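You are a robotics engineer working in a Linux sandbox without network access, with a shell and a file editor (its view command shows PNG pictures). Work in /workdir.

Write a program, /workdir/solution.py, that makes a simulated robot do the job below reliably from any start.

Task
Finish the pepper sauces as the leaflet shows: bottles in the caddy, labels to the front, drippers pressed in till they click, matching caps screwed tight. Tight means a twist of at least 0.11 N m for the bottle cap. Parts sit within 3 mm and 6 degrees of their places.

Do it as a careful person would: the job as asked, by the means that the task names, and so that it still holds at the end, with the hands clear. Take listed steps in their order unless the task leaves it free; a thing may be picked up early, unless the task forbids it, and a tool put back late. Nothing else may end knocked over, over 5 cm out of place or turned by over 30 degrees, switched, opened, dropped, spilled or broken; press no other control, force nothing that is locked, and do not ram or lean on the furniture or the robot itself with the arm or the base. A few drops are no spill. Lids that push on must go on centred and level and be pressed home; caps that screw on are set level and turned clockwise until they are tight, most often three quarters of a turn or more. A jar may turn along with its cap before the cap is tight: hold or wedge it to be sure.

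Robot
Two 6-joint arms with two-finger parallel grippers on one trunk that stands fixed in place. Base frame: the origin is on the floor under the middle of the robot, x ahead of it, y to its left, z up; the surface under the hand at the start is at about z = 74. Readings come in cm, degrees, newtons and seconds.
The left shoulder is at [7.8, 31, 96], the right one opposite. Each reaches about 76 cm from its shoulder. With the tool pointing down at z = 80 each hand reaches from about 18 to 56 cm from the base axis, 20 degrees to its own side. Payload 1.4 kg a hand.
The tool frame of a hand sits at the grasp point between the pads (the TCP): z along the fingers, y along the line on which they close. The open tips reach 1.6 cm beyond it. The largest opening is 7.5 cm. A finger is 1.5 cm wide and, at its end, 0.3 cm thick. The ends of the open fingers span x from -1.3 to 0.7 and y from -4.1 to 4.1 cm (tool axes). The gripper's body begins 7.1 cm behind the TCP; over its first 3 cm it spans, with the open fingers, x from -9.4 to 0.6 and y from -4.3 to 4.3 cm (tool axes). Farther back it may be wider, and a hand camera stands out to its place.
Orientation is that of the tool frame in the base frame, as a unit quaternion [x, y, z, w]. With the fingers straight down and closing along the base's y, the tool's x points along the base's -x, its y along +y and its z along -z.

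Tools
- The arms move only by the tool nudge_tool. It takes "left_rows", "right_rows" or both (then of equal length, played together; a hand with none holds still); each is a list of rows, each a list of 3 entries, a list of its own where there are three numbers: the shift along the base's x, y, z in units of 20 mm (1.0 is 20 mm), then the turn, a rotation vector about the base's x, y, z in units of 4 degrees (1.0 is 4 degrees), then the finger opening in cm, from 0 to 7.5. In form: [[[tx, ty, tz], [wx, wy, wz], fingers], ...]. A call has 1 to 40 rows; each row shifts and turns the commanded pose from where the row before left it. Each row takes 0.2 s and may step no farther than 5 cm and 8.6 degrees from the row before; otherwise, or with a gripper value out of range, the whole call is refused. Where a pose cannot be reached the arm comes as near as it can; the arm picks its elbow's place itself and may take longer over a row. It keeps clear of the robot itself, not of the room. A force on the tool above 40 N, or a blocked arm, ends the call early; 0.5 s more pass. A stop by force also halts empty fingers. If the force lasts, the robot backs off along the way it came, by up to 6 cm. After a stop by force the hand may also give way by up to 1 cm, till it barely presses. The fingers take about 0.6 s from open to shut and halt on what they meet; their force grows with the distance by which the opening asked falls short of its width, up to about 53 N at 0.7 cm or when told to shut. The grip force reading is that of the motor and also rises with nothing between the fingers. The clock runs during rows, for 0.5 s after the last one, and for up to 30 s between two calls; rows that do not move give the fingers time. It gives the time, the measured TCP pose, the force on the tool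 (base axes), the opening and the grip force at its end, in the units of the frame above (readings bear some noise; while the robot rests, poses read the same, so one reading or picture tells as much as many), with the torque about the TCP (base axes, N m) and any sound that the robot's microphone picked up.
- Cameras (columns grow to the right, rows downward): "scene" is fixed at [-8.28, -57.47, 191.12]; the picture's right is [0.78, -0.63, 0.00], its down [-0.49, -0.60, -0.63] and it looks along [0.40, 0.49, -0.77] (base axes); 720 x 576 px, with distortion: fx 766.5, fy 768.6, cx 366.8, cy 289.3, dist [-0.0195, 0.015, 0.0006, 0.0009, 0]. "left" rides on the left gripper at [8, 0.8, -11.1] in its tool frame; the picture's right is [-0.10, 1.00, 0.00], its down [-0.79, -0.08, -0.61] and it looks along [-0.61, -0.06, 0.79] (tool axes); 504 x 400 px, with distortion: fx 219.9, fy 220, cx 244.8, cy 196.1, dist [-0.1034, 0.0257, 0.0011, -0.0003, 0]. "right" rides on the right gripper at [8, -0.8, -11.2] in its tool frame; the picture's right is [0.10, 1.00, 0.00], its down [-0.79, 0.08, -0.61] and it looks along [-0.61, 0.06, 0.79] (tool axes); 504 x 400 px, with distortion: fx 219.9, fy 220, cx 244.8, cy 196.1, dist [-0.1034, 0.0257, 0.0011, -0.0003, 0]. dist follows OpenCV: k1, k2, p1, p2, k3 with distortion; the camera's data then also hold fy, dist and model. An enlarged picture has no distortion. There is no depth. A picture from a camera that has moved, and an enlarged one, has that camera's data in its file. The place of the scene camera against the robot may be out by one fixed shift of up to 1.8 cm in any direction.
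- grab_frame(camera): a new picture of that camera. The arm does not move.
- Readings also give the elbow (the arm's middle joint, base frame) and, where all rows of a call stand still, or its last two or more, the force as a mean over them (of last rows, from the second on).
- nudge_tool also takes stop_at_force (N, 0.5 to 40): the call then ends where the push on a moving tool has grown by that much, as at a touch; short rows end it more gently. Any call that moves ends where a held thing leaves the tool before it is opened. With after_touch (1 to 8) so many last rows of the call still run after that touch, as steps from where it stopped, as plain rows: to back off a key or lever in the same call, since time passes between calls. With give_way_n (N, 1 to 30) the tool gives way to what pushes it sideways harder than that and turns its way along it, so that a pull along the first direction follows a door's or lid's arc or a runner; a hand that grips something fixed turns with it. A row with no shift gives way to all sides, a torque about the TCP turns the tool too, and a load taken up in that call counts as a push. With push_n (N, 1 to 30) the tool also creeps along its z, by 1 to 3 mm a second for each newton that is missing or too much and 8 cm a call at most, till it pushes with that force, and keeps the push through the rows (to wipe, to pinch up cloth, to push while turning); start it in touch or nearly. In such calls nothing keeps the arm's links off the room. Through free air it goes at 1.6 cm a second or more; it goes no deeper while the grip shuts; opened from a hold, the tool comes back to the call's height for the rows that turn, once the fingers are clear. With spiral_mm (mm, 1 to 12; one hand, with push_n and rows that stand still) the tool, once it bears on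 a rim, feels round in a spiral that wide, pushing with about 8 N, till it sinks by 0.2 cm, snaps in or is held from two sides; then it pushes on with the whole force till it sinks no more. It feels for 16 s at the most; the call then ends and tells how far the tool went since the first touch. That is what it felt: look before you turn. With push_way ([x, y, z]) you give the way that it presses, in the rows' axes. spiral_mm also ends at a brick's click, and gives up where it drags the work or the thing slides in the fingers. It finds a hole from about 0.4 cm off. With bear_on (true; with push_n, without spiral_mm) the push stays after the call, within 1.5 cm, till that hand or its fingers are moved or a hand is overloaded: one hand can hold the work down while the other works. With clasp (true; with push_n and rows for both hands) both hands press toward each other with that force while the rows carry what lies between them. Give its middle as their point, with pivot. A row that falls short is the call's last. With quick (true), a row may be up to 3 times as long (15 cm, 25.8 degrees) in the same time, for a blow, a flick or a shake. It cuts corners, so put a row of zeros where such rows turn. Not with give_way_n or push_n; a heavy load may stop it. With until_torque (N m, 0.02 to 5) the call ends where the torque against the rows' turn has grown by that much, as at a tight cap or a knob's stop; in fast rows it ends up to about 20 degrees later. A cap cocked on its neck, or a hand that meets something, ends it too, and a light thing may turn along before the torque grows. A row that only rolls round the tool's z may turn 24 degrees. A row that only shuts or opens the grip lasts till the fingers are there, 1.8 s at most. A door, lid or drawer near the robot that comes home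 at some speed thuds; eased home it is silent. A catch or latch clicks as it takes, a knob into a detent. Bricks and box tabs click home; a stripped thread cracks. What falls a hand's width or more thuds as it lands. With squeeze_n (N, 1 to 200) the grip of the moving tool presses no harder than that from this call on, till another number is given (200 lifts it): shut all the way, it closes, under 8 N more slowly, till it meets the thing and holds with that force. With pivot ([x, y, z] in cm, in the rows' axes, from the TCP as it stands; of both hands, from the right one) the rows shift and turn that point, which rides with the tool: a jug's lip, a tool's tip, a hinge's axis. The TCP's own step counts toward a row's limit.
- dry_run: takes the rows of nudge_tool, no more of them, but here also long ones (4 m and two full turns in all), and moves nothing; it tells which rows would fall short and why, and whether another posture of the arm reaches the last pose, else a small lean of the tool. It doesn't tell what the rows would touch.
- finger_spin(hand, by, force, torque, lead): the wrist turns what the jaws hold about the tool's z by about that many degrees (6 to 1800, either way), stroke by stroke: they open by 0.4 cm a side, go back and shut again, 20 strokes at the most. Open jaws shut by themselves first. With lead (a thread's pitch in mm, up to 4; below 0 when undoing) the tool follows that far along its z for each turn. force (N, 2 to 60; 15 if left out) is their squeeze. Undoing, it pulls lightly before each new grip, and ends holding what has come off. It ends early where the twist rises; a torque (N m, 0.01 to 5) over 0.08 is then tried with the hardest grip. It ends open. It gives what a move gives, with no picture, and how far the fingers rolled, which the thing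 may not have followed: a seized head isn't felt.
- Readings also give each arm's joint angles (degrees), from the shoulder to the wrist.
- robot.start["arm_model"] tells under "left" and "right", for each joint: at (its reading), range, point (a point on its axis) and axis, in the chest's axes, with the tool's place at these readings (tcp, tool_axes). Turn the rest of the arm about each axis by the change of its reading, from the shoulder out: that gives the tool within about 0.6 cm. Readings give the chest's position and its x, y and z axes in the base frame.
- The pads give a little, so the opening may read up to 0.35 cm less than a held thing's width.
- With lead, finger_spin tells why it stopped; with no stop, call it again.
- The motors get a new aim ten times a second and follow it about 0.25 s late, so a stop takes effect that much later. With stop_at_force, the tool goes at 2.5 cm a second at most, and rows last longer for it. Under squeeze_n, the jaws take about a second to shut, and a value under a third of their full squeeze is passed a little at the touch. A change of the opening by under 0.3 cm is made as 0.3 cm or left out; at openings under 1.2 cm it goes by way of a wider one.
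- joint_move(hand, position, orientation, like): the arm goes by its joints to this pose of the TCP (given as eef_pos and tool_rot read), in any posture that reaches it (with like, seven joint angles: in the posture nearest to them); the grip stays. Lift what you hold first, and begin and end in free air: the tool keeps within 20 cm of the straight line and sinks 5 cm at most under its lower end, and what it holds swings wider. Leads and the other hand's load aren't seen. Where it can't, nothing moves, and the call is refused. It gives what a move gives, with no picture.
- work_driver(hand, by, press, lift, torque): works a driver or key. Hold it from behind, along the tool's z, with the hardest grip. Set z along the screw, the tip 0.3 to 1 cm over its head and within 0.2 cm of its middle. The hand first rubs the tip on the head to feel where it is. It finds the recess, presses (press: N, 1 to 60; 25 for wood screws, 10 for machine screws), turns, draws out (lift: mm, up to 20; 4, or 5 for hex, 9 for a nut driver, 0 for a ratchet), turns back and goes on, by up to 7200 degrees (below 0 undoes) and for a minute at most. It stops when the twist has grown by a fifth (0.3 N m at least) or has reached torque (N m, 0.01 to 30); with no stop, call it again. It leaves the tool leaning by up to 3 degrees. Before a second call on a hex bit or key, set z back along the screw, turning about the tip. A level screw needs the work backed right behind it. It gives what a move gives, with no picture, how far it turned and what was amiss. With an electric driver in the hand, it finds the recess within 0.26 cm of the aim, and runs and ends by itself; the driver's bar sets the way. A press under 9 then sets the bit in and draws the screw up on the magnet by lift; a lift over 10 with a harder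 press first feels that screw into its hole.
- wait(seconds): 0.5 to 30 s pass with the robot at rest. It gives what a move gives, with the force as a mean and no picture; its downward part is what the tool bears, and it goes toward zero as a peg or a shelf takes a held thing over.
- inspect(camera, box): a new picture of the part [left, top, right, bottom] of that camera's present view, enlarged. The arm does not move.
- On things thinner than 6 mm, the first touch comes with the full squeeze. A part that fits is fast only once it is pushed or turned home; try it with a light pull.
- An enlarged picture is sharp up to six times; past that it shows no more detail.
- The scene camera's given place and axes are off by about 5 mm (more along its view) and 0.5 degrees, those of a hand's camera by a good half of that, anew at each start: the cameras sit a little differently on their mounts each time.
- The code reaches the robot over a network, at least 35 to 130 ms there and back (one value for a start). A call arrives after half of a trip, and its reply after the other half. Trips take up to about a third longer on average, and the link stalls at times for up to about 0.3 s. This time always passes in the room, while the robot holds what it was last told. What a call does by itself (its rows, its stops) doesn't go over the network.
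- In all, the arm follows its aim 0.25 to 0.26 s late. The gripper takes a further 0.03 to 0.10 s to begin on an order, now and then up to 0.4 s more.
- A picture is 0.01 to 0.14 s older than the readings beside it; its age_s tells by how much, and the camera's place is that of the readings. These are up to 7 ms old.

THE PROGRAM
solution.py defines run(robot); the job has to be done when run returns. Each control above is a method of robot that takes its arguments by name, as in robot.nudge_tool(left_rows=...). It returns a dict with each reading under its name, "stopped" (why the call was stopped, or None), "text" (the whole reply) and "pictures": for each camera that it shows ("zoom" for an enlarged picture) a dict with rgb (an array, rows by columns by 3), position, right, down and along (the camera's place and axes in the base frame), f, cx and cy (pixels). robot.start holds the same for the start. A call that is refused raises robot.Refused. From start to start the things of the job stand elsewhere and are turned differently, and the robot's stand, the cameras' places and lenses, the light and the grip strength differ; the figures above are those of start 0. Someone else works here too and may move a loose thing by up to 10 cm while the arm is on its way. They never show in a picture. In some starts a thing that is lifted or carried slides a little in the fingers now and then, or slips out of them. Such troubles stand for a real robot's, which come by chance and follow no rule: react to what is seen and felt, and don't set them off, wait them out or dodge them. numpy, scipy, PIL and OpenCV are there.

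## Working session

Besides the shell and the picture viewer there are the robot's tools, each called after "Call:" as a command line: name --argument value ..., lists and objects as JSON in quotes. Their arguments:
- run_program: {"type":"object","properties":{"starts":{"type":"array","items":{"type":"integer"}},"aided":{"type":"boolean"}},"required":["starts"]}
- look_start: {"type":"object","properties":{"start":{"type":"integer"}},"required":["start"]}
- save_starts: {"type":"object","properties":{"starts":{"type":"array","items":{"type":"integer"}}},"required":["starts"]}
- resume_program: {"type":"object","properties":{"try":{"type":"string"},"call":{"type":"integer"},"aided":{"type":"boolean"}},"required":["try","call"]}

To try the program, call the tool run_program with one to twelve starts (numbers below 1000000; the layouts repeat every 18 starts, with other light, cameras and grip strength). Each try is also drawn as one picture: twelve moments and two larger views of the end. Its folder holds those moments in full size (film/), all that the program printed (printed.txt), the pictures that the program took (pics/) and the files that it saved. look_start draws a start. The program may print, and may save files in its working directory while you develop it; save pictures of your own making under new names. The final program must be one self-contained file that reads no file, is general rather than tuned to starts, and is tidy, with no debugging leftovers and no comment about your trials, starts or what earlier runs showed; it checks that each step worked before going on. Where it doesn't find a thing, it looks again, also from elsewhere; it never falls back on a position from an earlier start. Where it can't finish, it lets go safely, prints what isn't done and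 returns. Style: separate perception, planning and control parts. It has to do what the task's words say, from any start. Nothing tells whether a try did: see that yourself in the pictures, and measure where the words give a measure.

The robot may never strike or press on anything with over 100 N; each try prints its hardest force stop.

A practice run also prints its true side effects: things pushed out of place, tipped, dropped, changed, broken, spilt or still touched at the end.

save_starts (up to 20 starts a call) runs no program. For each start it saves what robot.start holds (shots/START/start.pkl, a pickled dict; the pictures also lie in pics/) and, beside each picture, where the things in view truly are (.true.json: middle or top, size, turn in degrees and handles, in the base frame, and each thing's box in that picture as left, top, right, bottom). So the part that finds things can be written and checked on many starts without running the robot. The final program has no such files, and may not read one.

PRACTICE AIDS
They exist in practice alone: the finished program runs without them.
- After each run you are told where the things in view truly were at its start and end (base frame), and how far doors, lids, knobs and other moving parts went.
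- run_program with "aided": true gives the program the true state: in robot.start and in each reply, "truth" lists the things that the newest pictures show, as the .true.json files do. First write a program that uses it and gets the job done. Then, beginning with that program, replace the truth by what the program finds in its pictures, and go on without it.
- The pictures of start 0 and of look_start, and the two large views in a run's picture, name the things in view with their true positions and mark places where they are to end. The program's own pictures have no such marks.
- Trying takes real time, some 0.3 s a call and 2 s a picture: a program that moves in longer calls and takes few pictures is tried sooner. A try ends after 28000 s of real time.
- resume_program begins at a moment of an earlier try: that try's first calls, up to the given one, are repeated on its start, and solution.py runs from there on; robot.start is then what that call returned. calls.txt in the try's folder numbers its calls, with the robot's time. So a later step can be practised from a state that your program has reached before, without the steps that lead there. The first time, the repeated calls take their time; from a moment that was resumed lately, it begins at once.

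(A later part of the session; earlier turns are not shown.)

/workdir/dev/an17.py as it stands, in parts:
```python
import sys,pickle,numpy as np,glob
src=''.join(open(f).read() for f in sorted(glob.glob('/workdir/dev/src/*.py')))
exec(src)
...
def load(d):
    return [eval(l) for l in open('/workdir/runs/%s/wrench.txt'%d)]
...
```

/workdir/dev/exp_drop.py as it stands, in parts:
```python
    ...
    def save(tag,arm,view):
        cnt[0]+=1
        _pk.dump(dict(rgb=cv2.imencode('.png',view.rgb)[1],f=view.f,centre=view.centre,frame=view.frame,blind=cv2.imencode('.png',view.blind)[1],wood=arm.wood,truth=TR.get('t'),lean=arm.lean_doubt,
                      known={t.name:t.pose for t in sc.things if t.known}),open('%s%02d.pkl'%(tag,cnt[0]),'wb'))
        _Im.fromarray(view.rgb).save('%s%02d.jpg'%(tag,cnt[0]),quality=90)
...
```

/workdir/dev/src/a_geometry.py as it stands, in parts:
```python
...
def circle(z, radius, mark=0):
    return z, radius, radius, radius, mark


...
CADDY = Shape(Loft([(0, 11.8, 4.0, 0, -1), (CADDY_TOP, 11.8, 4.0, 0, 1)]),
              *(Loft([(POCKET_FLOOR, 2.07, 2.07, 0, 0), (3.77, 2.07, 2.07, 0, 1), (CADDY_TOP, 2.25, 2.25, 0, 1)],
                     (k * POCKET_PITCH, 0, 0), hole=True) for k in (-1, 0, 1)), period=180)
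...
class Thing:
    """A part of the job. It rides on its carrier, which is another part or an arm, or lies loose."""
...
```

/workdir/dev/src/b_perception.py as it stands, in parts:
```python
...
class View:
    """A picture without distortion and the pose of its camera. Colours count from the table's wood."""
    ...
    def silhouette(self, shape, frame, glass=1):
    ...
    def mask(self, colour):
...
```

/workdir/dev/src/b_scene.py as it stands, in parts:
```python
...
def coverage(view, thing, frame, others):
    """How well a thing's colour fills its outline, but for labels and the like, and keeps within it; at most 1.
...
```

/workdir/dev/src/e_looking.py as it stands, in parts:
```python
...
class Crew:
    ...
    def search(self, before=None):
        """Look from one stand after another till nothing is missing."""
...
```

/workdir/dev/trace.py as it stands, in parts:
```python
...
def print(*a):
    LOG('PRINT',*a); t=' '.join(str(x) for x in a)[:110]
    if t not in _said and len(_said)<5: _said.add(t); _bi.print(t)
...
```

```bash
cd /workdir; grep -n "RECOVER" runs/051_start181/log.txt | cut -c1-200 | head -20; n=$(grep -n "RECOVER" runs/051_start181/log.txt | head -1 | cut -d: -f1); sed -n "$((n-32)),$((n+28))p" runs/051_start181/log.txt | cut -c1-190; grep -c LAG runs/051*/log.txt
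```

```text
216:[201 552] RECOVER the caddy is not where it was ['attempt:2322', 'set_bottle:2201', 'insert:2149', '_hover:2451', 'hover:2134', 'see_seat:2116', 'look:1847']
237:[222 627] RECOVER the caddy is not where it was ['attempt:2322', 'set_bottle:2201', 'insert:2150', '_hover:2451', 'hover:2134', 'see_seat:2116', 'look:1847']
258:[241 698] RECOVER the caddy is not where it was ['attempt:2322', 'set_bottle:2201', 'insert:2150', '_hover:2451', 'hover:2134', 'see_seat:2116', 'look:1847']
279:[262 774] RECOVER the caddy is not where it was ['attempt:2322', 'set_bottle:2201', 'insert:2150', '_hover:2451', 'hover:2134', 'see_seat:2116', 'look:1847']
291:[273 812] RECOVER the caddy is not where it was ['attempt:2322', 'set_bottle:2201', 'insert:2148', 'look:1847']
317:[303 901] RECOVER the caddy is not where it was ['attempt:2322', 'set_bottle:2201', 'insert:2153', '<genexpr>:2153', '_hover:2451', 'hover:2134', 'see_seat:2116', 'look:1847']
337:[323 964] RECOVER the caddy is not where it was ['attempt:2322', 'set_bottle:2201', 'insert:2150', '_hover:2451', 'hover:2134', 'see_seat:2116', 'look:1847']
358:[344 1029] RECOVER the caddy is not where it was ['attempt:2322', 'set_bottle:2201', 'insert:2150', '_hover:2451', 'hover:2134', 'see_seat:2116', 'look:1847']
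369:[354 1061] RECOVER the caddy is not where it was ['attempt:2322', 'set_bottle:2201', 'insert:2148', 'look:1847']
390:[376 1126] RECOVER the caddy is not where it was ['attempt:2322', 'set_bottle:2201', 'insert:2150', '_hover:2451', 'hover:2134', 'see_seat:2116', 'look:1847']
410:[395 1186] RECOVER the caddy is not where it was ['attempt:2322', 'set_bottle:2201', 'insert:2150', '_hover:2451', 'hover:2134', 'see_seat:2116', 'look:1847']
435:[419 1260] RECOVER the caddy is not where it was ['attempt:2322', 'set_bottle:2201', 'insert:2153', '<genexpr>:2153', '_hover:2451', 'hover:2134', 'see_seat:2116', 'look:1847']
[170 447]     read_faces [0. 6.]
[170 447]     ENTERED red bottle True [-0.11  0.04  1.88] tilt 3.3
[173 459]     grip (5.4,) -> 5.38 at [ 42.9 -13.3  82.1] h93 t16
[175 463]   v69 examine r caddy r0.6 sc 1.00 sh 0.91 n 556 at [42.84 -6.57 74.01] moved [ 0.18 -0.25  0.04] yaw 91.9 tilt 0.5 err [ 2.2 -0.3 -0.6  0.1 -0.5  0.2]
[175 463]     read_faces [0. 6.]
[175 463] check_seated red bottle right
[176 465]   v70 close red bottle  True sh 0.93 n 188 moved [-0.15  0.12 -0.1 ] turn [0.2 0.3 0.1] tilt 0.3 local [-7.38  0.14  0.9 ]
[176 465] set_bottle green
[176 465] read_front green bottle
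[176 465]     grasp 1.2 left [59.8 14.5 80.7] h28 t25
[176 465] pick left green bottle 
[177 469]     travel r [ 27. -30. 102.] h0 t6 miss [-0.08 -0.04 -0.46]
[178 475]     travel l [56.5 12.8 88.9] h28 t25 miss [-0.04  0.26 -0.37]
[179 476]   v71 examine l green bottle r3.0 sc 0.99 sh 0.82 n 152 at [59.73 15.19 73.61] moved [-0.12  0.65 -0.3 ] yaw 29.7 tilt 1.1 err [ 0.1 -1.6  0.1  0.3  0.1  0.4]
[179 476]     read_faces [ 0.  0. -2.  2.]
[182 484]   v72 examine l green bottle r0.6 sc 0.97 sh 0.75 n 193 at [59.62 15.29 74.  ] moved [-0.2   0.    0.26] yaw 28.2 tilt 0.5 err [ 0.4 -1.7  0.1  0.3  0.1  0.5]
[183 486]   v73 examine l green bottle r3.0 sc 0.96 sh 0.80 n 150 at [59.64 15.27 74.02] moved [-0.19 -0.02  0.28] yaw 27.5 tilt 0.5 err [ 0.4 -1.7  0.1  0.3  0.1  0.5]
[183 486]     read_faces [ 0.  0. -2.  3.]
[186 492]   v74 examine l green bottle r0.6 sc 0.97 sh 0.75 n 187 at [59.52 15.23 74.09] moved [-0.18 -0.07  0.08] yaw 28.0 tilt 0.4 err [ 0.5 -1.8  0.   0.3  0.1  0.5]
[187 494]   v75 examine l green bottle r3.0 sc 0.96 sh 0.79 n 143 at [59.51 15.24 74.08] moved [-0.19 -0.05  0.06] yaw 28.4 tilt 0.6 err [ 0.5 -1.8  0.   0.3  0.1  0.5]
[187 494]     read_faces [ 0.  0. -2.  4.]
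[191 502]     grip (0, 30) -> 3.98 at [59.6 15.2 81. ] h29 t26
[193 508]   v76 close green bottle held True sh 0.82 n 136 moved [-0.06 -0.02  0.01] turn [-0.   0.5  0.6] tilt 1.9 local [ 3.12 -0.02  6.2 ]
[193 509] insert left caddy  
[194 523]     travel l [42.6  1.  87.3] h2 t26 miss [ 0.18 -0.29  0.8 ]
[195 526]   v77 examine l caddy r3.0 sc 0.47 sh 0.83 n 403 at [43.58 -6.14 74.34] moved [0.82 0.38 0.33] yaw 91.5 tilt 0.7 err [ 0.5 -1.9 -0.   0.3  0.1  0.5]
[195 526]     read_faces [0. 7.]
[198 537]   v78 close green bottle held True sh 0.96 n 158 moved [-0.03 -0.02  0.04] turn [-0.2 -0.6  0.1] tilt 0.7 local [ 3.13 -0.04  6.15]
[199 540]   v79 examine l caddy r0.6 sc 0.41 sh 0.83 n 501 at [43.47 -6.22 74.25] moved [ 0.03 -0.1   0.1 ] yaw 91.3 tilt 0.6 err [ 0.5 -1.6  0.1  0.2  0.   0.4]
[200 546]   v80 examine l caddy r3.0 sc 0.44 sh 0.82 n 426 at [43.46 -6.23 74.23] moved [ 0.02 -0.11  0.09] yaw 91.3 tilt 0.5 err [ 0.5 -1.6  0.1  0.2  0.   0.4]
[201 552]   v81 examine l caddy r11.0 sc 0.43 sh 0.83 n 432 at [43.45 -6.22 74.2 ] moved [ 0.02 -0.1   0.06] yaw 91.3 tilt 0.5 err [ 0.5 -1.6  0.1  0.2  0.   0.4]
[201 552] PRINT Starting over: the caddy is not where it was
[201 552] RECOVER the caddy is not where it was ['attempt:2322', 'set_bottle:2201', 'insert:2149', '_hover:2451', 'hover:2134', 'see_seat:2116', 'look:1847']
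[204 563] find_again caddy
[206 567]   v82 examine l caddy r8.0 sc 0.44 sh 0.83 n 431 at [43.36 -6.3  74.19] moved [ 1.82 -1.53  0.19] yaw 91.2 tilt 0.5 err [ 0.5 -1.6  0.1  0.2  0.   0.4]
[207 579]     travel l [ 27.  30. 102.] h0 t6 miss [-0.35  0.27 -0.35]
[209 583]   v83 examine l caddy r8.0 sc 0.74 sh 0.88 n 354 at [43.24 -6.26 73.39] moved [ 0.7  -2.43 -0.61] yaw 91.2 tilt 0.7 err [ 0.5 -1.6  0.1  0.2  0.   0.4]
[210 587]   v84 examine l caddy r0.6 sc 0.69 sh 0.88 n 565 at [43.13 -6.1  73.47] moved [-0.11  0.17  0.08] yaw 91.4 tilt 0.6 err [ 0.5 -1.6  0.1  0.2  0.   0.4]
[210 587]     read_faces [0. 1.]
[210 587] set_bottle green
[210 587] insert left caddy  
[211 597]     travel l [43.   1.1 87.1] h1 t26 miss [0.25 0.19 0.31]
[212 601]   v85 examine l caddy r3.0 sc 0.48 sh 0.83 n 434 at [43.24 -6.38 74.27] moved [0.23 0.04 0.38] yaw 90.9 tilt 0.7 err [ 0.  -1.8  0.5  0.2  0.   0.4]
[212 601]     read_faces [0. 8.]
[215 610]   v86 close green bottle held True sh 0.96 n 157 moved [-0.    0.01  0.01] turn [ 0.1 -0.1  0.1] tilt 0.4 local [ 3.13 -0.03  6.14]
[216 612]   v87 examine l caddy r0.6 sc 0.47 sh 0.81 n 491 at [43.34 -6.14 74.11] moved [ 0.15  0.18 -0.01] yaw 90.8 tilt 0.5 err [ 0.1 -1.7  0.8  0.2  0.   0.3]
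[216 612]     read_faces [0.   8.99]
[216 612]     HOVER green bottle h1.60 False calls 4 at entry [-0.17 -0.16] z 1.58 tilt 0.2
[219 621]   v88 close green bottle held True sh 0.99 n 164 moved [0.   0.   0.01] turn [-0.  -0.1  0. ] tilt 0.3 local [ 3.12 -0.03  6.14]
[220 622]   v89 examine l caddy r0.6 sc 0.36 sh 0.83 n 471 at [43.32 -6.16 74.13] moved [ 0.01 -0.05  0.08] yaw 90.6 tilt 0.5 err [ 0.2 -1.5  0.9  0.2  0.   0.3]
[221 624]   v90 examine l caddy r3.0 sc 0.38 sh 0.82 n 407 at [43.31 -6.17 74.13] moved [ 0.01 -0.06  0.09] yaw 90.6 tilt 0.4 err [ 0.2 -1.5  0.9  0.2  0.   0.3]
[222 627]   v91 examine l caddy r11.0 sc 0.37 sh 0.81 n 400 at [43.3  -6.17 74.12] moved [-0.   -0.06  0.07] yaw 90.6 tilt 0.5 err [ 0.2 -1.5  0.9  0.2  0.   0.3]
[222 627] PRINT Starting over: the caddy is not where it was
[222 627] RECOVER the caddy is not where it was ['attempt:2322', 'set_bottle:2201', 'insert:2150', '_hover:2451', 'hover:2134', 'see_seat:2116', 'look:1847']
[225 635] find_again caddy
[227 639]   v92 examine l caddy r8.0 sc 0.40 sh 0.82 n 410 at [43.32 -6.17 74.1 ] moved [ 1.96 -1.58  0.1 ] yaw 90.7 tilt 0.3 err [ 0.2 -1.5  0.9  0.2  0.   0.3]
[228 651]     travel l [ 27.  30. 102.] h0 t6 miss [-0.32  0.14 -0.17]
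[230 656]   v93 examine l caddy r8.0 sc 0.73 sh 0.85 n 352 at [42.71 -6.55 73.46] moved [ 0.62 -2.32 -0.54] yaw 90.5 tilt 0.6 err [ 0.2 -1.5  0.9  0.2  0.   0.3]
[231 660]   v94 examine l caddy r0.6 sc 0.68 sh 0.90 n 579 at [42.65 -6.43 73.53] moved [-0.06  0.12  0.07] yaw 90.6 tilt 0.4 err [ 0.2 -1.5  0.9  0.2  0.   0.3]
[231 660]     read_faces [0. 1.]
[231 660] set_bottle green
runs/051_start167/log.txt:10
runs/051_start169/log.txt:27
runs/051_start176/log.txt:11
runs/051_start181/log.txt:14
runs/051_start185/log.txt:17
runs/051_start190/log.txt:3
```

```bash
cd /workdir/runs/051_start181; python3 -c "
from PIL import Image
ims=[Image.open('v%04d.jpg'%n) for n in (77,79,89,84)]
W=max(i.width for i in ims);H=max(i.height for i in ims)
S=Image.new('RGB',(2*W,2*H))
for k,i in enumerate(ims): S.paste(i,(k%2*W,k//2*H))
S.save('/tmp/a.png')"; sed -n '/^def chroma/,/^class Fit/p' /workdir/dev/src/b_perception.py | head -120
```

```text
def chroma(rgb):
    """Log red over green, log green over blue, and log brightness."""
    log = np.log(cv2.GaussianBlur(rgb, (0, 0), 0.8).astype(np.float32) + 8)
    return np.dstack([log[..., 0] - log[..., 1], log[..., 1] - log[..., 2], log.mean(2)])


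def camera_pose(picture):
    axes = np.array([picture["right"], picture["down"], picture["along"]]).T
    return pose(picture["position"], Rotation.from_matrix(axes).as_matrix())


class View:
    """A picture without distortion and the pose of its camera. Colours count from the table's wood."""

    def __init__(self, picture, frame, wood=USUAL_WOOD):
        self.rgb, self.frame = np.ascontiguousarray(picture["rgb"]), frame
        self.f, self.centre = float(picture["f"]), np.array([picture["cx"], picture["cy"]], float)
        self.size = np.array(self.rgb.shape[1::-1])
        self.blind = np.zeros(self.rgb.shape[:2], np.uint8)
        if "dist" in picture:
            lens = np.array([[self.f, 0, self.centre[0]], [0, self.f, self.centre[1]], [0, 0, 1]])
            raw = lens.copy()
            raw[1, 1] = picture.get("fy", self.f)
            self.rgb = cv2.undistort(self.rgb, raw, np.asarray(picture["dist"], float), None, lens)
        self.log = np.log(self.rgb.astype(np.float32) + 20)
        self.tint = chroma(self.rgb) - np.asarray(wood, np.float32)

    @property
    def eye(self):
        return self.frame[:3, 3]

    def project(self, points):
        local = (np.asarray(points) - self.eye) @ self.frame[:3, :3]
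        return self.f * local[..., :2] / np.maximum(local[..., 2:], 0.5) + self.centre

    def ray(self, pixels):
        flat = (np.asarray(pixels, float) - self.centre) / self.f
        return np.concatenate([flat, np.ones(flat.shape[:-1] + (1,))], -1) @ self.frame[:3, :3].T

    def on_level(self, pixels, z):
        ray = self.ray(pixels)
        return self.eye + ray * (z - self.eye[2]) / np.minimum(ray[..., 2:], -1e-3)

    def lookup(self, image, points):
        """The image's values at points in space, and which of the points are in open view."""
        pixels = np.rint(self.project(points)).astype(int)
        inside = ((pixels >= 3) & (pixels < self.size - 3)).all(-1)
        x, y = np.moveaxis(np.clip(pixels, 0, self.size - 1), -1, 0)
        return image[y, x], inside & (self.blind[y, x] == 0)

    def silhouette(self, shape, frame, glass=1):
        image = np.zeros(self.blind.shape, np.uint8)
        for loft in shape.solids:
            rings = np.clip(self.project(apply(frame @ shape.tipping, loft.rings)), -5000, 5000)
            for band in zip(rings[:-1], rings[1:]):
                hull = cv2.convexHull(np.rint(np.vstack(band)).astype(np.int32))
                cv2.fillConvexPoly(image, hull, glass if loft.glass else 1)
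        return image

    def in_sight(self, points, others):
        """Which of the points are in open view, with none of the other things before them."""
        toward = (self.eye - points) / norm(self.eye - points, axis=1, keepdims=True)
        sight, seen = points[:, None] + toward[:, None] * np.linspace(0.3, 18, 36)[:, None], self.lookup(self.blind, points)[1]
        for shape, frame in others:
            seen &= ~(shape.depth(apply(inv(frame), sight)) > -0.1).any(1)
        return seen

    def hidden(self, shape, frame, others):
        """Where the hand, or others of the things that stand nearer, hide a shape."""
        hidden, distance = self.blind > 0, norm(apply(frame, shape.middle) - self.eye)
        for other, other_frame in others:
            if norm(apply(other_frame, other.middle) - self.eye) < distance:
                hidden |= self.silhouette(other, other_frame) > 0
        return hidden

    def mask(self, colour):
        a, b, light = np.moveaxis(self.tint, 2, 0)
        if colour == "green":
            olive = (a < 0) & (b > 0.2) & ((b < 0.55) | (light < -0.6))
            return olive | (a < -0.19) & (b > -0.08) & (a < b - 0.3)
        if colour == "yellow":
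            return (a > -0.15) & (a < 0.36) & (b > 0.28) & (b > 1.8 * a + 0.12) & ~self.mask("green")
        if colour == "red":
            return (a > 0.33) & (b < 0.9 * a - 0.27)
        if colour == "brown":
            return (a > 0.09) & (a < 0.55) & (b > 0.9 * a - 0.27) & (b < 1.2 * a + 0.07)
        if colour == "white":
            return (a < -0.03) & (a > -0.25) & (b < -0.07) & (light > -0.75)
        if colour == "wood":
            return (np.abs(a - 0.01) < 0.08) & (b > -0.1) & (b < 0.2) & (light > -0.9)
        return (a > -0.17) & (a < 0.08) & (b > -0.35) & (b < 0.15)      # paper, in any light


def wood_colour(view):
    """The table's colour for this camera, from the stretch of it in front of the robot that is not overexposed."""
    stretch = grid(range(25, 60), range(-40, 40), [TABLE])
    tint, seen = view.lookup(view.tint, stretch)
    seen &= view.lookup(view.rgb, stretch)[0].max(1) < 250
    wood = tint[seen & (np.abs(tint[:, 0]) < 0.15) & (np.abs(tint[:, 1] - 0.03) < 0.16) & (tint[:, 2] > -0.8)]
    return USUAL_WOOD + (np.median(wood, 0) if len(wood) > 40 else 0)


def table_edge(view, nearest):
    """How near to the robot the picture shows unbroken table, going back from x = `nearest`."""
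    wood = view.mask("wood") & (view.tint[..., 2] > -0.5)
    for x in np.arange(nearest, 12, -0.5):
        values, seen = view.lookup(wood, grid([x], range(-20, 21), [TABLE]))
        if seen.sum() < 12 or values[seen].mean() < 0.6:
            break
        nearest = x
    return nearest


def visible_edges(view, shape, frame, others, spacing=4.0):
    """Points along the shape's edges that nothing hides, with the edges' directions."""
    eye = apply(inv(frame), view.eye)
    starts, ends = shape.edges(eye)
    lengths = norm(view.project(apply(frame, ends)) - view.project(apply(frame, starts)), axis=1).clip(1e-6, 2000)
    run = np.r_[0, np.cumsum(lengths)]
    at = np.arange(spacing / 2, run[-1], spacing)
```

View /tmp/a.png

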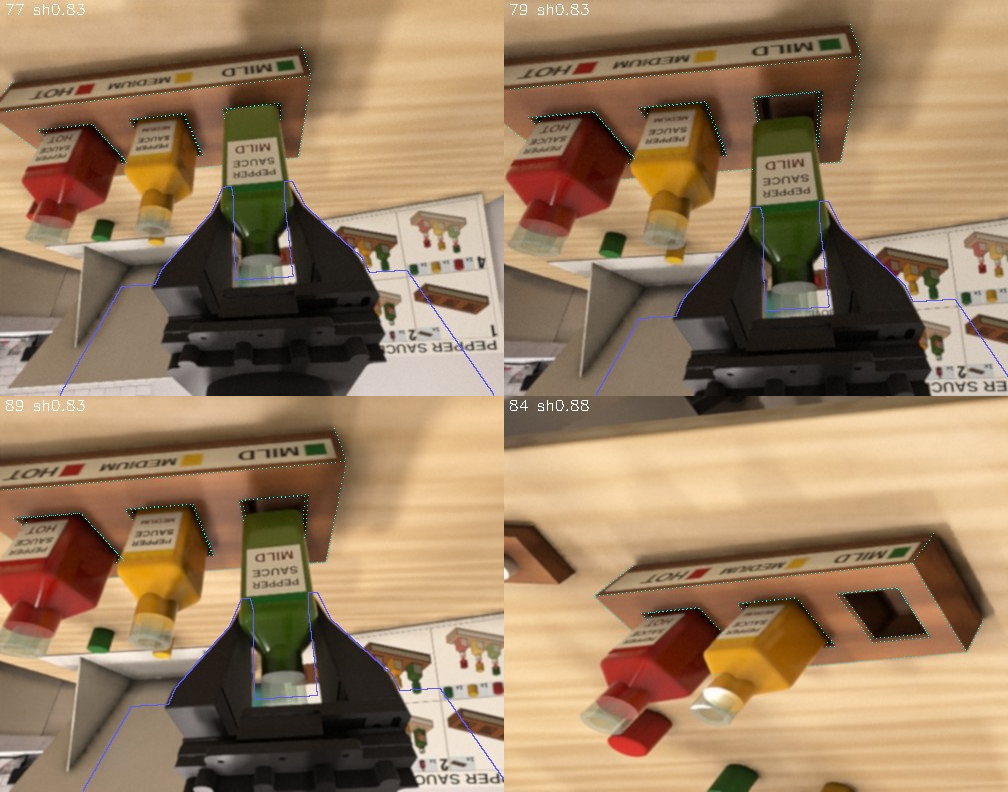

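```bash
cd /workdir; cat > dev/an19.py <<'EOF'
import re,glob,collections,numpy as np
D=collections.defaultdict(list)
for f in sorted(glob.glob('runs/0[345]*/log.txt')):
    for l in open(f):
        m=re.search(r'examine \w (.*?) r([\d.]+) sc ([-\d.]+) sh ([\d.]+) n (\d+) at \[(.*?)\] moved \[(.*?)\]',l)
        if m: D[re.sub('green |red |yellow ','',m[1])].append((float(m[2]),float(m[3]),float(m[4]),int(m[5]),np.linalg.norm(np.array(m[7].split(),float)),f[5:17]))
for k,v in D.items():
    if len(v)<50: continue
    a=np.array([x[:5] for x in v]); good=(a[:,2]>0.72)&(a[:,0]<4)
    print(k,len(a),'good',good.sum(),'score pct',np.percentile(a[good,1],[0,0.3,1,3,10,50]).round(2),'share pct',np.percentile(a[a[:,0]<4,2],[0.3,1,3,10,50]).round(2))
    low=collections.Counter(x[5] for x in v if x[2]>0.6 and x[1]<0.55 and x[0]<4); print('   low',dict(low))
v=[x for x in D['caddy'] if x[2]<0.75 and '051_start181' not in x[5]]
print(len(v)); 
for x in sorted(v,key=lambda x:-x[2])[:60:3]: print(x[:4],round(x[4],1),x[5])
EOF
python3 dev/an19.py
```

```text
caddy 3279 good 2849 score pct [0.   0.38 0.4  0.46 0.87 0.99] share pct [0.23 0.35 0.73 0.81 0.9 ]
   low {'033_start120': 1, '033_start127': 8, '033_start128': 8, '037_start137': 1, '040_start152': 1, '041_start160': 60, '051_start181': 54}
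bottle 2021 good 1649 score pct [0.37 0.59 0.65 0.79 0.9  0.97] share pct [0.41 0.66 0.77 0.81 0.88]
   low {'036_start24/': 2, '040_start150': 2, '041_start168': 2, '048_start186': 4}
dripper rest 838 good 680 score pct [0.5  0.6  0.84 0.91 0.97 0.99] share pct [0.38 0.48 0.7  0.95 0.99]
   low {'033_start120': 1, '041_start166': 1}
cap 1293 good 925 score pct [0.61 0.79 0.85 0.95 0.98 1.  ] share pct [0.29 0.42 0.62 0.87 0.95]
   low {}
dripper 2274 good 44 score pct [0.64 0.64 0.64 0.65 0.97 1.  ] share pct [0.   0.   0.   0.22 0.48]
   low {'033_start122': 1}
cap L90 74 good 36 score pct [0.93 0.93 0.94 0.95 0.96 1.  ] share pct [0.47 0.48 0.5  0.56 0.8 ]
   low {}
bottle L90 89 good 9 score pct [0.91 0.91 0.91 0.91 0.93 1.  ] share pct [0.16 0.17 0.26 0.38 0.52]
   low {}
dripper L62 857 good 26 score pct [0.44 0.46 0.5  0.61 0.83 1.  ] share pct [0.   0.   0.   0.   0.36]
   low {'041_start156': 1, '041_start163': 3, '041_start168': 3}
dripper L90 960 good 109 score pct [0.   0.06 0.17 0.3  0.61 0.99] share pct [0.  0.  0.  0.  0.4]
   low {'041_start163': 3, '041_start168': 11, '045_start173': 4}
dripper L130 908 good 37 score pct [0.   0.   0.   0.04 0.78 1.  ] share pct [0.   0.   0.   0.   0.35]
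   low {'040_start150': 1, '040_start153': 1, '041_start163': 3}
203
(8.0, 1.0, 0.74, 149) 6.5 033_start126
(0.6, 0.99, 0.74, 459) 0.0 037_start138
(3.0, 0.49, 0.74, 378) 1.5 041_start160
(0.6, 0.98, 0.74, 584) 0.1 045_start171
(0.6, 1.0, 0.73, 221) 0.1 033_start123
(8.0, 0.23, 0.73, 178) 4.6 041_start160
(11.0, 0.03, 0.72, 36) 4.3 033_start128
(3.0, 0.37, 0.71, 259) 1.7 037_start137
(11.0, 0.08, 0.68, 17) 3.8 033_start128
(8.0, 0.93, 0.67, 185) 3.5 041_start158
(3.0, 0.95, 0.64, 262) 4.9 037_start133
(0.6, 0.77, 0.62, 333) 1.6 036_start13/
(8.0, 0.43, 0.6, 146) 4.6 041_start160
(0.6, 0.5, 0.58, 315) 0.1 041_start160
(8.0, 0.47, 0.57, 298) 4.2 041_start160
(8.0, 0.31, 0.55, 143) 3.3 041_start160
(11.0, 1.0, 0.55, 343) 8.4 046_start175
(8.0, 0.48, 0.54, 202) 5.4 041_start160
(0.6, 0.2, 0.53, 267) 1.1 033_start127
(0.6, 0.47, 0.53, 230) 0.1 041_start160
```

```bash
cd /workdir/dev; cat > an20.py <<'EOF'
import sys,pickle,numpy as np,glob
exec(''.join(open(f).read() for f in sorted(glob.glob('/workdir/dev/src/*.py'))))
import matplotlib; matplotlib.use('Agg'); import matplotlib.pyplot as plt
def ld(p):
    k=pickle.load(open(p,'rb')); rgb=cv2.imdecode(k['rgb'],-1)
    v=View(dict(rgb=rgb,f=k['f'],cx=k['centre'][0],cy=k['centre'][1]),k['frame'],k['wood']); v.blind=cv2.imdecode(k['blind'],-1); return k,v
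fs=['051_start181/k0089','051_start181/k0079']+[f[14:-4] for d in ('041_start160','033_start127','033_start128') for f in [x for x in sorted(glob.glob('/workdir/runs/%s/k*.pkl'%d)) if pickle.load(open(x,'rb'))['shape']==['CADDY']][2:3]]
fig,ax=plt.subplots(2,len(fs),figsize=(3.4*len(fs),6.4))
for i,f in enumerate(fs):
    k,v=ld('/workdir/runs/'+f+'.pkl'); ins=(v.silhouette(CADDY,k['T'])>0)&(v.blind==0)
    im=v.rgb.copy(); m=v.mask('brown'); im[m]=im[m]//2+np.array([0,0,120],np.uint8); ax[0,i].imshow(im); ax[0,i].set_title(f,fontsize=8); ax[0,i].axis('off')
    t=v.tint[~ins&(v.blind==0)][::11]; ax[1,i].plot(t[:,0],t[:,1],'.',ms=1,c='y',alpha=.3)
    t=v.tint[ins][::5]; ax[1,i].plot(t[:,0],t[:,1],'.',ms=1,c='k',alpha=.3)
    a=np.array([.09,.55]); ax[1,i].plot(np.r_[a,a[::-1],.09],np.r_[.9*a-.27,1.2*a[::-1]+.07,.9*.09-.27],'b'); ax[1,i].set_xlim(-.2,.7); ax[1,i].set_ylim(-.35,.7)
plt.tight_layout(); plt.savefig('/tmp/a.png',dpi=80)
EOF
python3 an20.py
```

```text
Traceback (most recent call last):
  File "/workdir/dev/an20.py", line 3, in <module>
    import matplotlib; matplotlib.use('Agg'); import matplotlib.pyplot as plt
    ^^^^^^^^^^^^^^^^^
ModuleNotFoundError: No module named 'matplotlib'
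```

View /tmp/a.png

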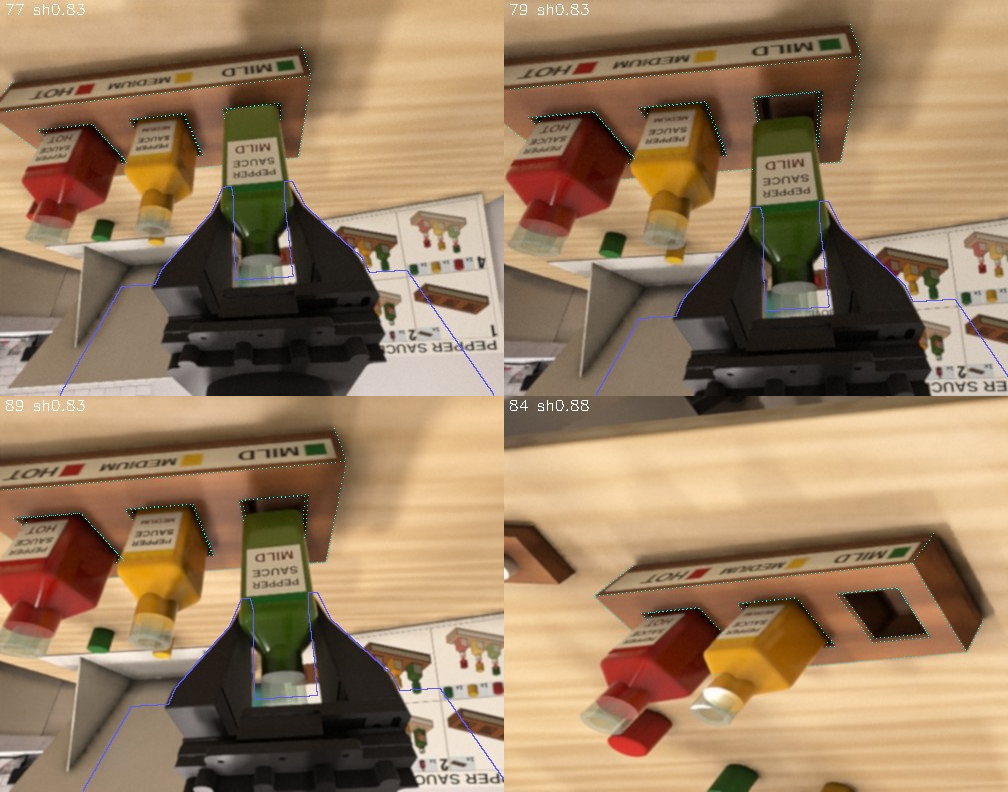

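```bash
cd /workdir/dev; python3 - <<'EOF'
s=open('an20.py').read()
s=s.replace("import matplotlib; matplotlib.use('Agg'); import matplotlib.pyplot as plt\n","")
s=s[:s.index('fig,ax')]+'''
cols=[]
for f in fs:
    k,v=ld('/workdir/runs/'+f+'.pkl'); ins=(v.silhouette(CADDY,k['T'])>0)&(v.blind==0)
    im=v.rgb.copy(); m=v.mask('brown'); im[m]=im[m]//2+np.array([0,0,120],np.uint8); im=cv2.resize(im,(300,240))
    P=np.full((300,300,3),255,np.uint8); px=lambda t:np.clip(np.c_[(t[:,0]+.2)*300,(0.65-t[:,1])*300].astype(int),0,299)
    p=px(v.tint[~ins&(v.blind==0)][::11]); P[p[:,1],p[:,0]]=(230,200,0)
    p=px(v.tint[ins][::5]); P[p[:,1],p[:,0]]=0
    a=np.array([.09,.55]); cv2.polylines(P,[px(np.c_[np.r_[a,a[::-1]],np.r_[.9*a-.27,1.2*a[::-1]+.07]]).astype(np.int32)],True,(0,0,255))
    cv2.circle(P,tuple(map(int,px(np.zeros((1,2)))[0])),3,(255,0,0)); cv2.putText(P,f[4:],(4,14),0,0.45,(0,0,0)); cols.append(np.vstack([im,P]))
cv2.imwrite('/tmp/a.png',np.hstack(cols)[...,::-1])
'''
open('an20.py','w').write(s)
EOF
python3 an20.py
```

```text
(no output)
```

View /tmp/a.png

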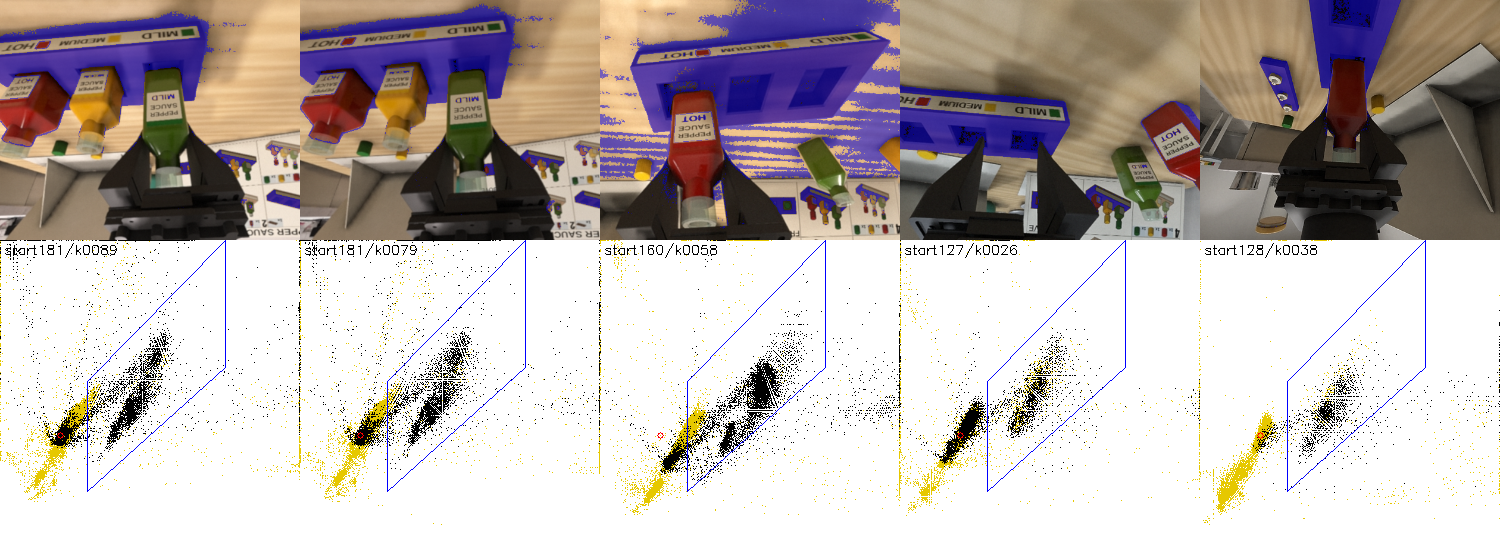

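```bash
cd /workdir/dev; cat > an21.py <<'EOF'
exec(open('an20.py').read().split("fs=[")[0])
old=View.mask
def new(s,c):
    if c!='brown': return old(s,c)
    a,b,_=np.moveaxis(s.tint,2,0); return old(s,c)&(a>0.09+0.5*np.clip(b,0,0.14))
R={'CADDY':[], 'REST':[]}
import re
fs=sorted(glob.glob('/workdir/runs/0[345]*/k*.pkl'))
for f in fs:
    k=pickle.load(open(f,'rb'))
    if k['shape'][0] not in R or k['wood'] is None: continue
    k,v=ld(f); sh=globals()[k['shape'][0]]
    try: others=[(eval(n[0]),T) for n,T in k['others']]
    except Exception: continue
    t=Thing('x',sh,'brown'); sc=[]
    for m in (old,new):
        View.mask=m; sc.append(coverage(v,t,k['T'],others))
    R[k['shape'][0]].append((sc[0],sc[1],f[14:-4]))
for n,r in R.items():
    a=np.array([x[:2] for x in r]); g=a.max(1)>0.35
    print(n,len(a),np.percentile(a[g],[1,5,10,25,50],axis=0).T.round(2))
    print(' worse',[(round(x[0],2),round(x[1],2),x[2]) for x in sorted(r,key=lambda x:x[1]-x[0])[:6]])
    print(' 181',[(round(x[0],2),round(x[1],2)) for x in r if '051_start181' in x[2]][:8])
EOF
timeout 550 python3 an21.py | sed 's/np.float64//g'
```

```text
CADDY 679 [[0.37 0.4  0.43 0.52 0.97]
 [0.08 0.35 0.49 0.86 0.99]]
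 worse [((0.7), (0.05), '041_start160/k0104'), ((0.69), (0.06), '041_start160/k0117'), ((0.74), (0.12), '041_start160/k0344'), ((0.7), (0.11), '041_start160/k0345'), ((0.61), (0.05), '041_start160/k0116'), ((0.64), (0.1), '041_start160/k0105')]
 181 [((0.47), (0.84)), ((0.41), (0.9)), ((0.44), (0.9)), ((0.43), (0.89)), ((0.44), (0.89)), ((0.74), (0.94)), ((0.69), (0.96)), ((0.48), (0.88))]
REST 98 [[0.61 0.65 0.78 0.92 0.99]
 [0.59 0.63 0.77 0.96 1.  ]]
 worse [((0.74), (0.7), '048_start181/k0007'), ((0.75), (0.72), '040_start150/k0138'), ((0.64), (0.61), '040_start150/k0135'), ((0.65), (0.62), '040_start150/k0136'), ((0.65), (0.63), '040_start150/k0134'), ((0.61), (0.59), '048_start186/k0128')]
 181 []
```

```bash
cd /workdir/dev; sed -i "s#^fs=.*#fs=['041_start160/k0104','041_start160/k0344','041_start160/k0117','041_start160/k0058']#" an20.py; python3 an20.py; python3 - <<'EOF'
import pickle
for n in (104,344,117,58): print(pickle.load(open('/workdir/runs/041_start160/k%04d.pkl'%n,'rb'))['wood'])
EOF
grep -E "v(104|344|117) " ../runs/041_start160/log.txt | cut -c1-150; ls -d ../runs/*start160; grep -c "max(1) < 250" src_old1[2-5]/b_perception.py; ls -ld src_old1[2-5] ../runs/041_start160
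```

```text
[0.11535406 0.3236518  5.37668383]
[0.11535406 0.3236518  5.37668383]
[0.11535406 0.3236518  5.37668383]
[0.11535406 0.3236518  5.37668383]
[191 554]   v104 examine l caddy r8.0 sc 0.70 sh 0.79 n 26 at [26.98 46.32 72.76] moved [-3.64  2.78 -1.24] yaw 86.0 tilt 0.1 err [-1.1  2.3  2.6 -0. 
[217 641]   v117 examine l caddy r0.6 sc 0.69 sh 0.43 n 33 at [26.54 46.6  73.85] moved [ 0.46  0.48 -0.91] yaw 86.3 tilt 0.0 err [-1.1  2.3  2.6 -0. 
[674 2027]   v344 examine l caddy r8.0 sc 0.74 sh 0.38 n 130 at [50.87 41.02 72.73] moved [-0.15 -1.25 -1.27] yaw 89.5 tilt 4.4 err [-1.5  1.4  2.1  0
../runs/041_start160
src_old12/b_perception.py:0
src_old13/b_perception.py:0
src_old14/b_perception.py:1
src_old15/b_perception.py:1
drwxr-xr-x 4 agent agent 16384 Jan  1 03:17 ../runs/041_start160
drwxr-xr-x 2 agent agent  4096 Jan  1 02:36 src_old12
drwxr-xr-x 2 agent agent  4096 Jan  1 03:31 src_old13
drwxr-xr-x 2 agent agent  4096 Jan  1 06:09 src_old14
drwxr-xr-x 2 agent agent  4096 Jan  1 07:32 src_old15
```

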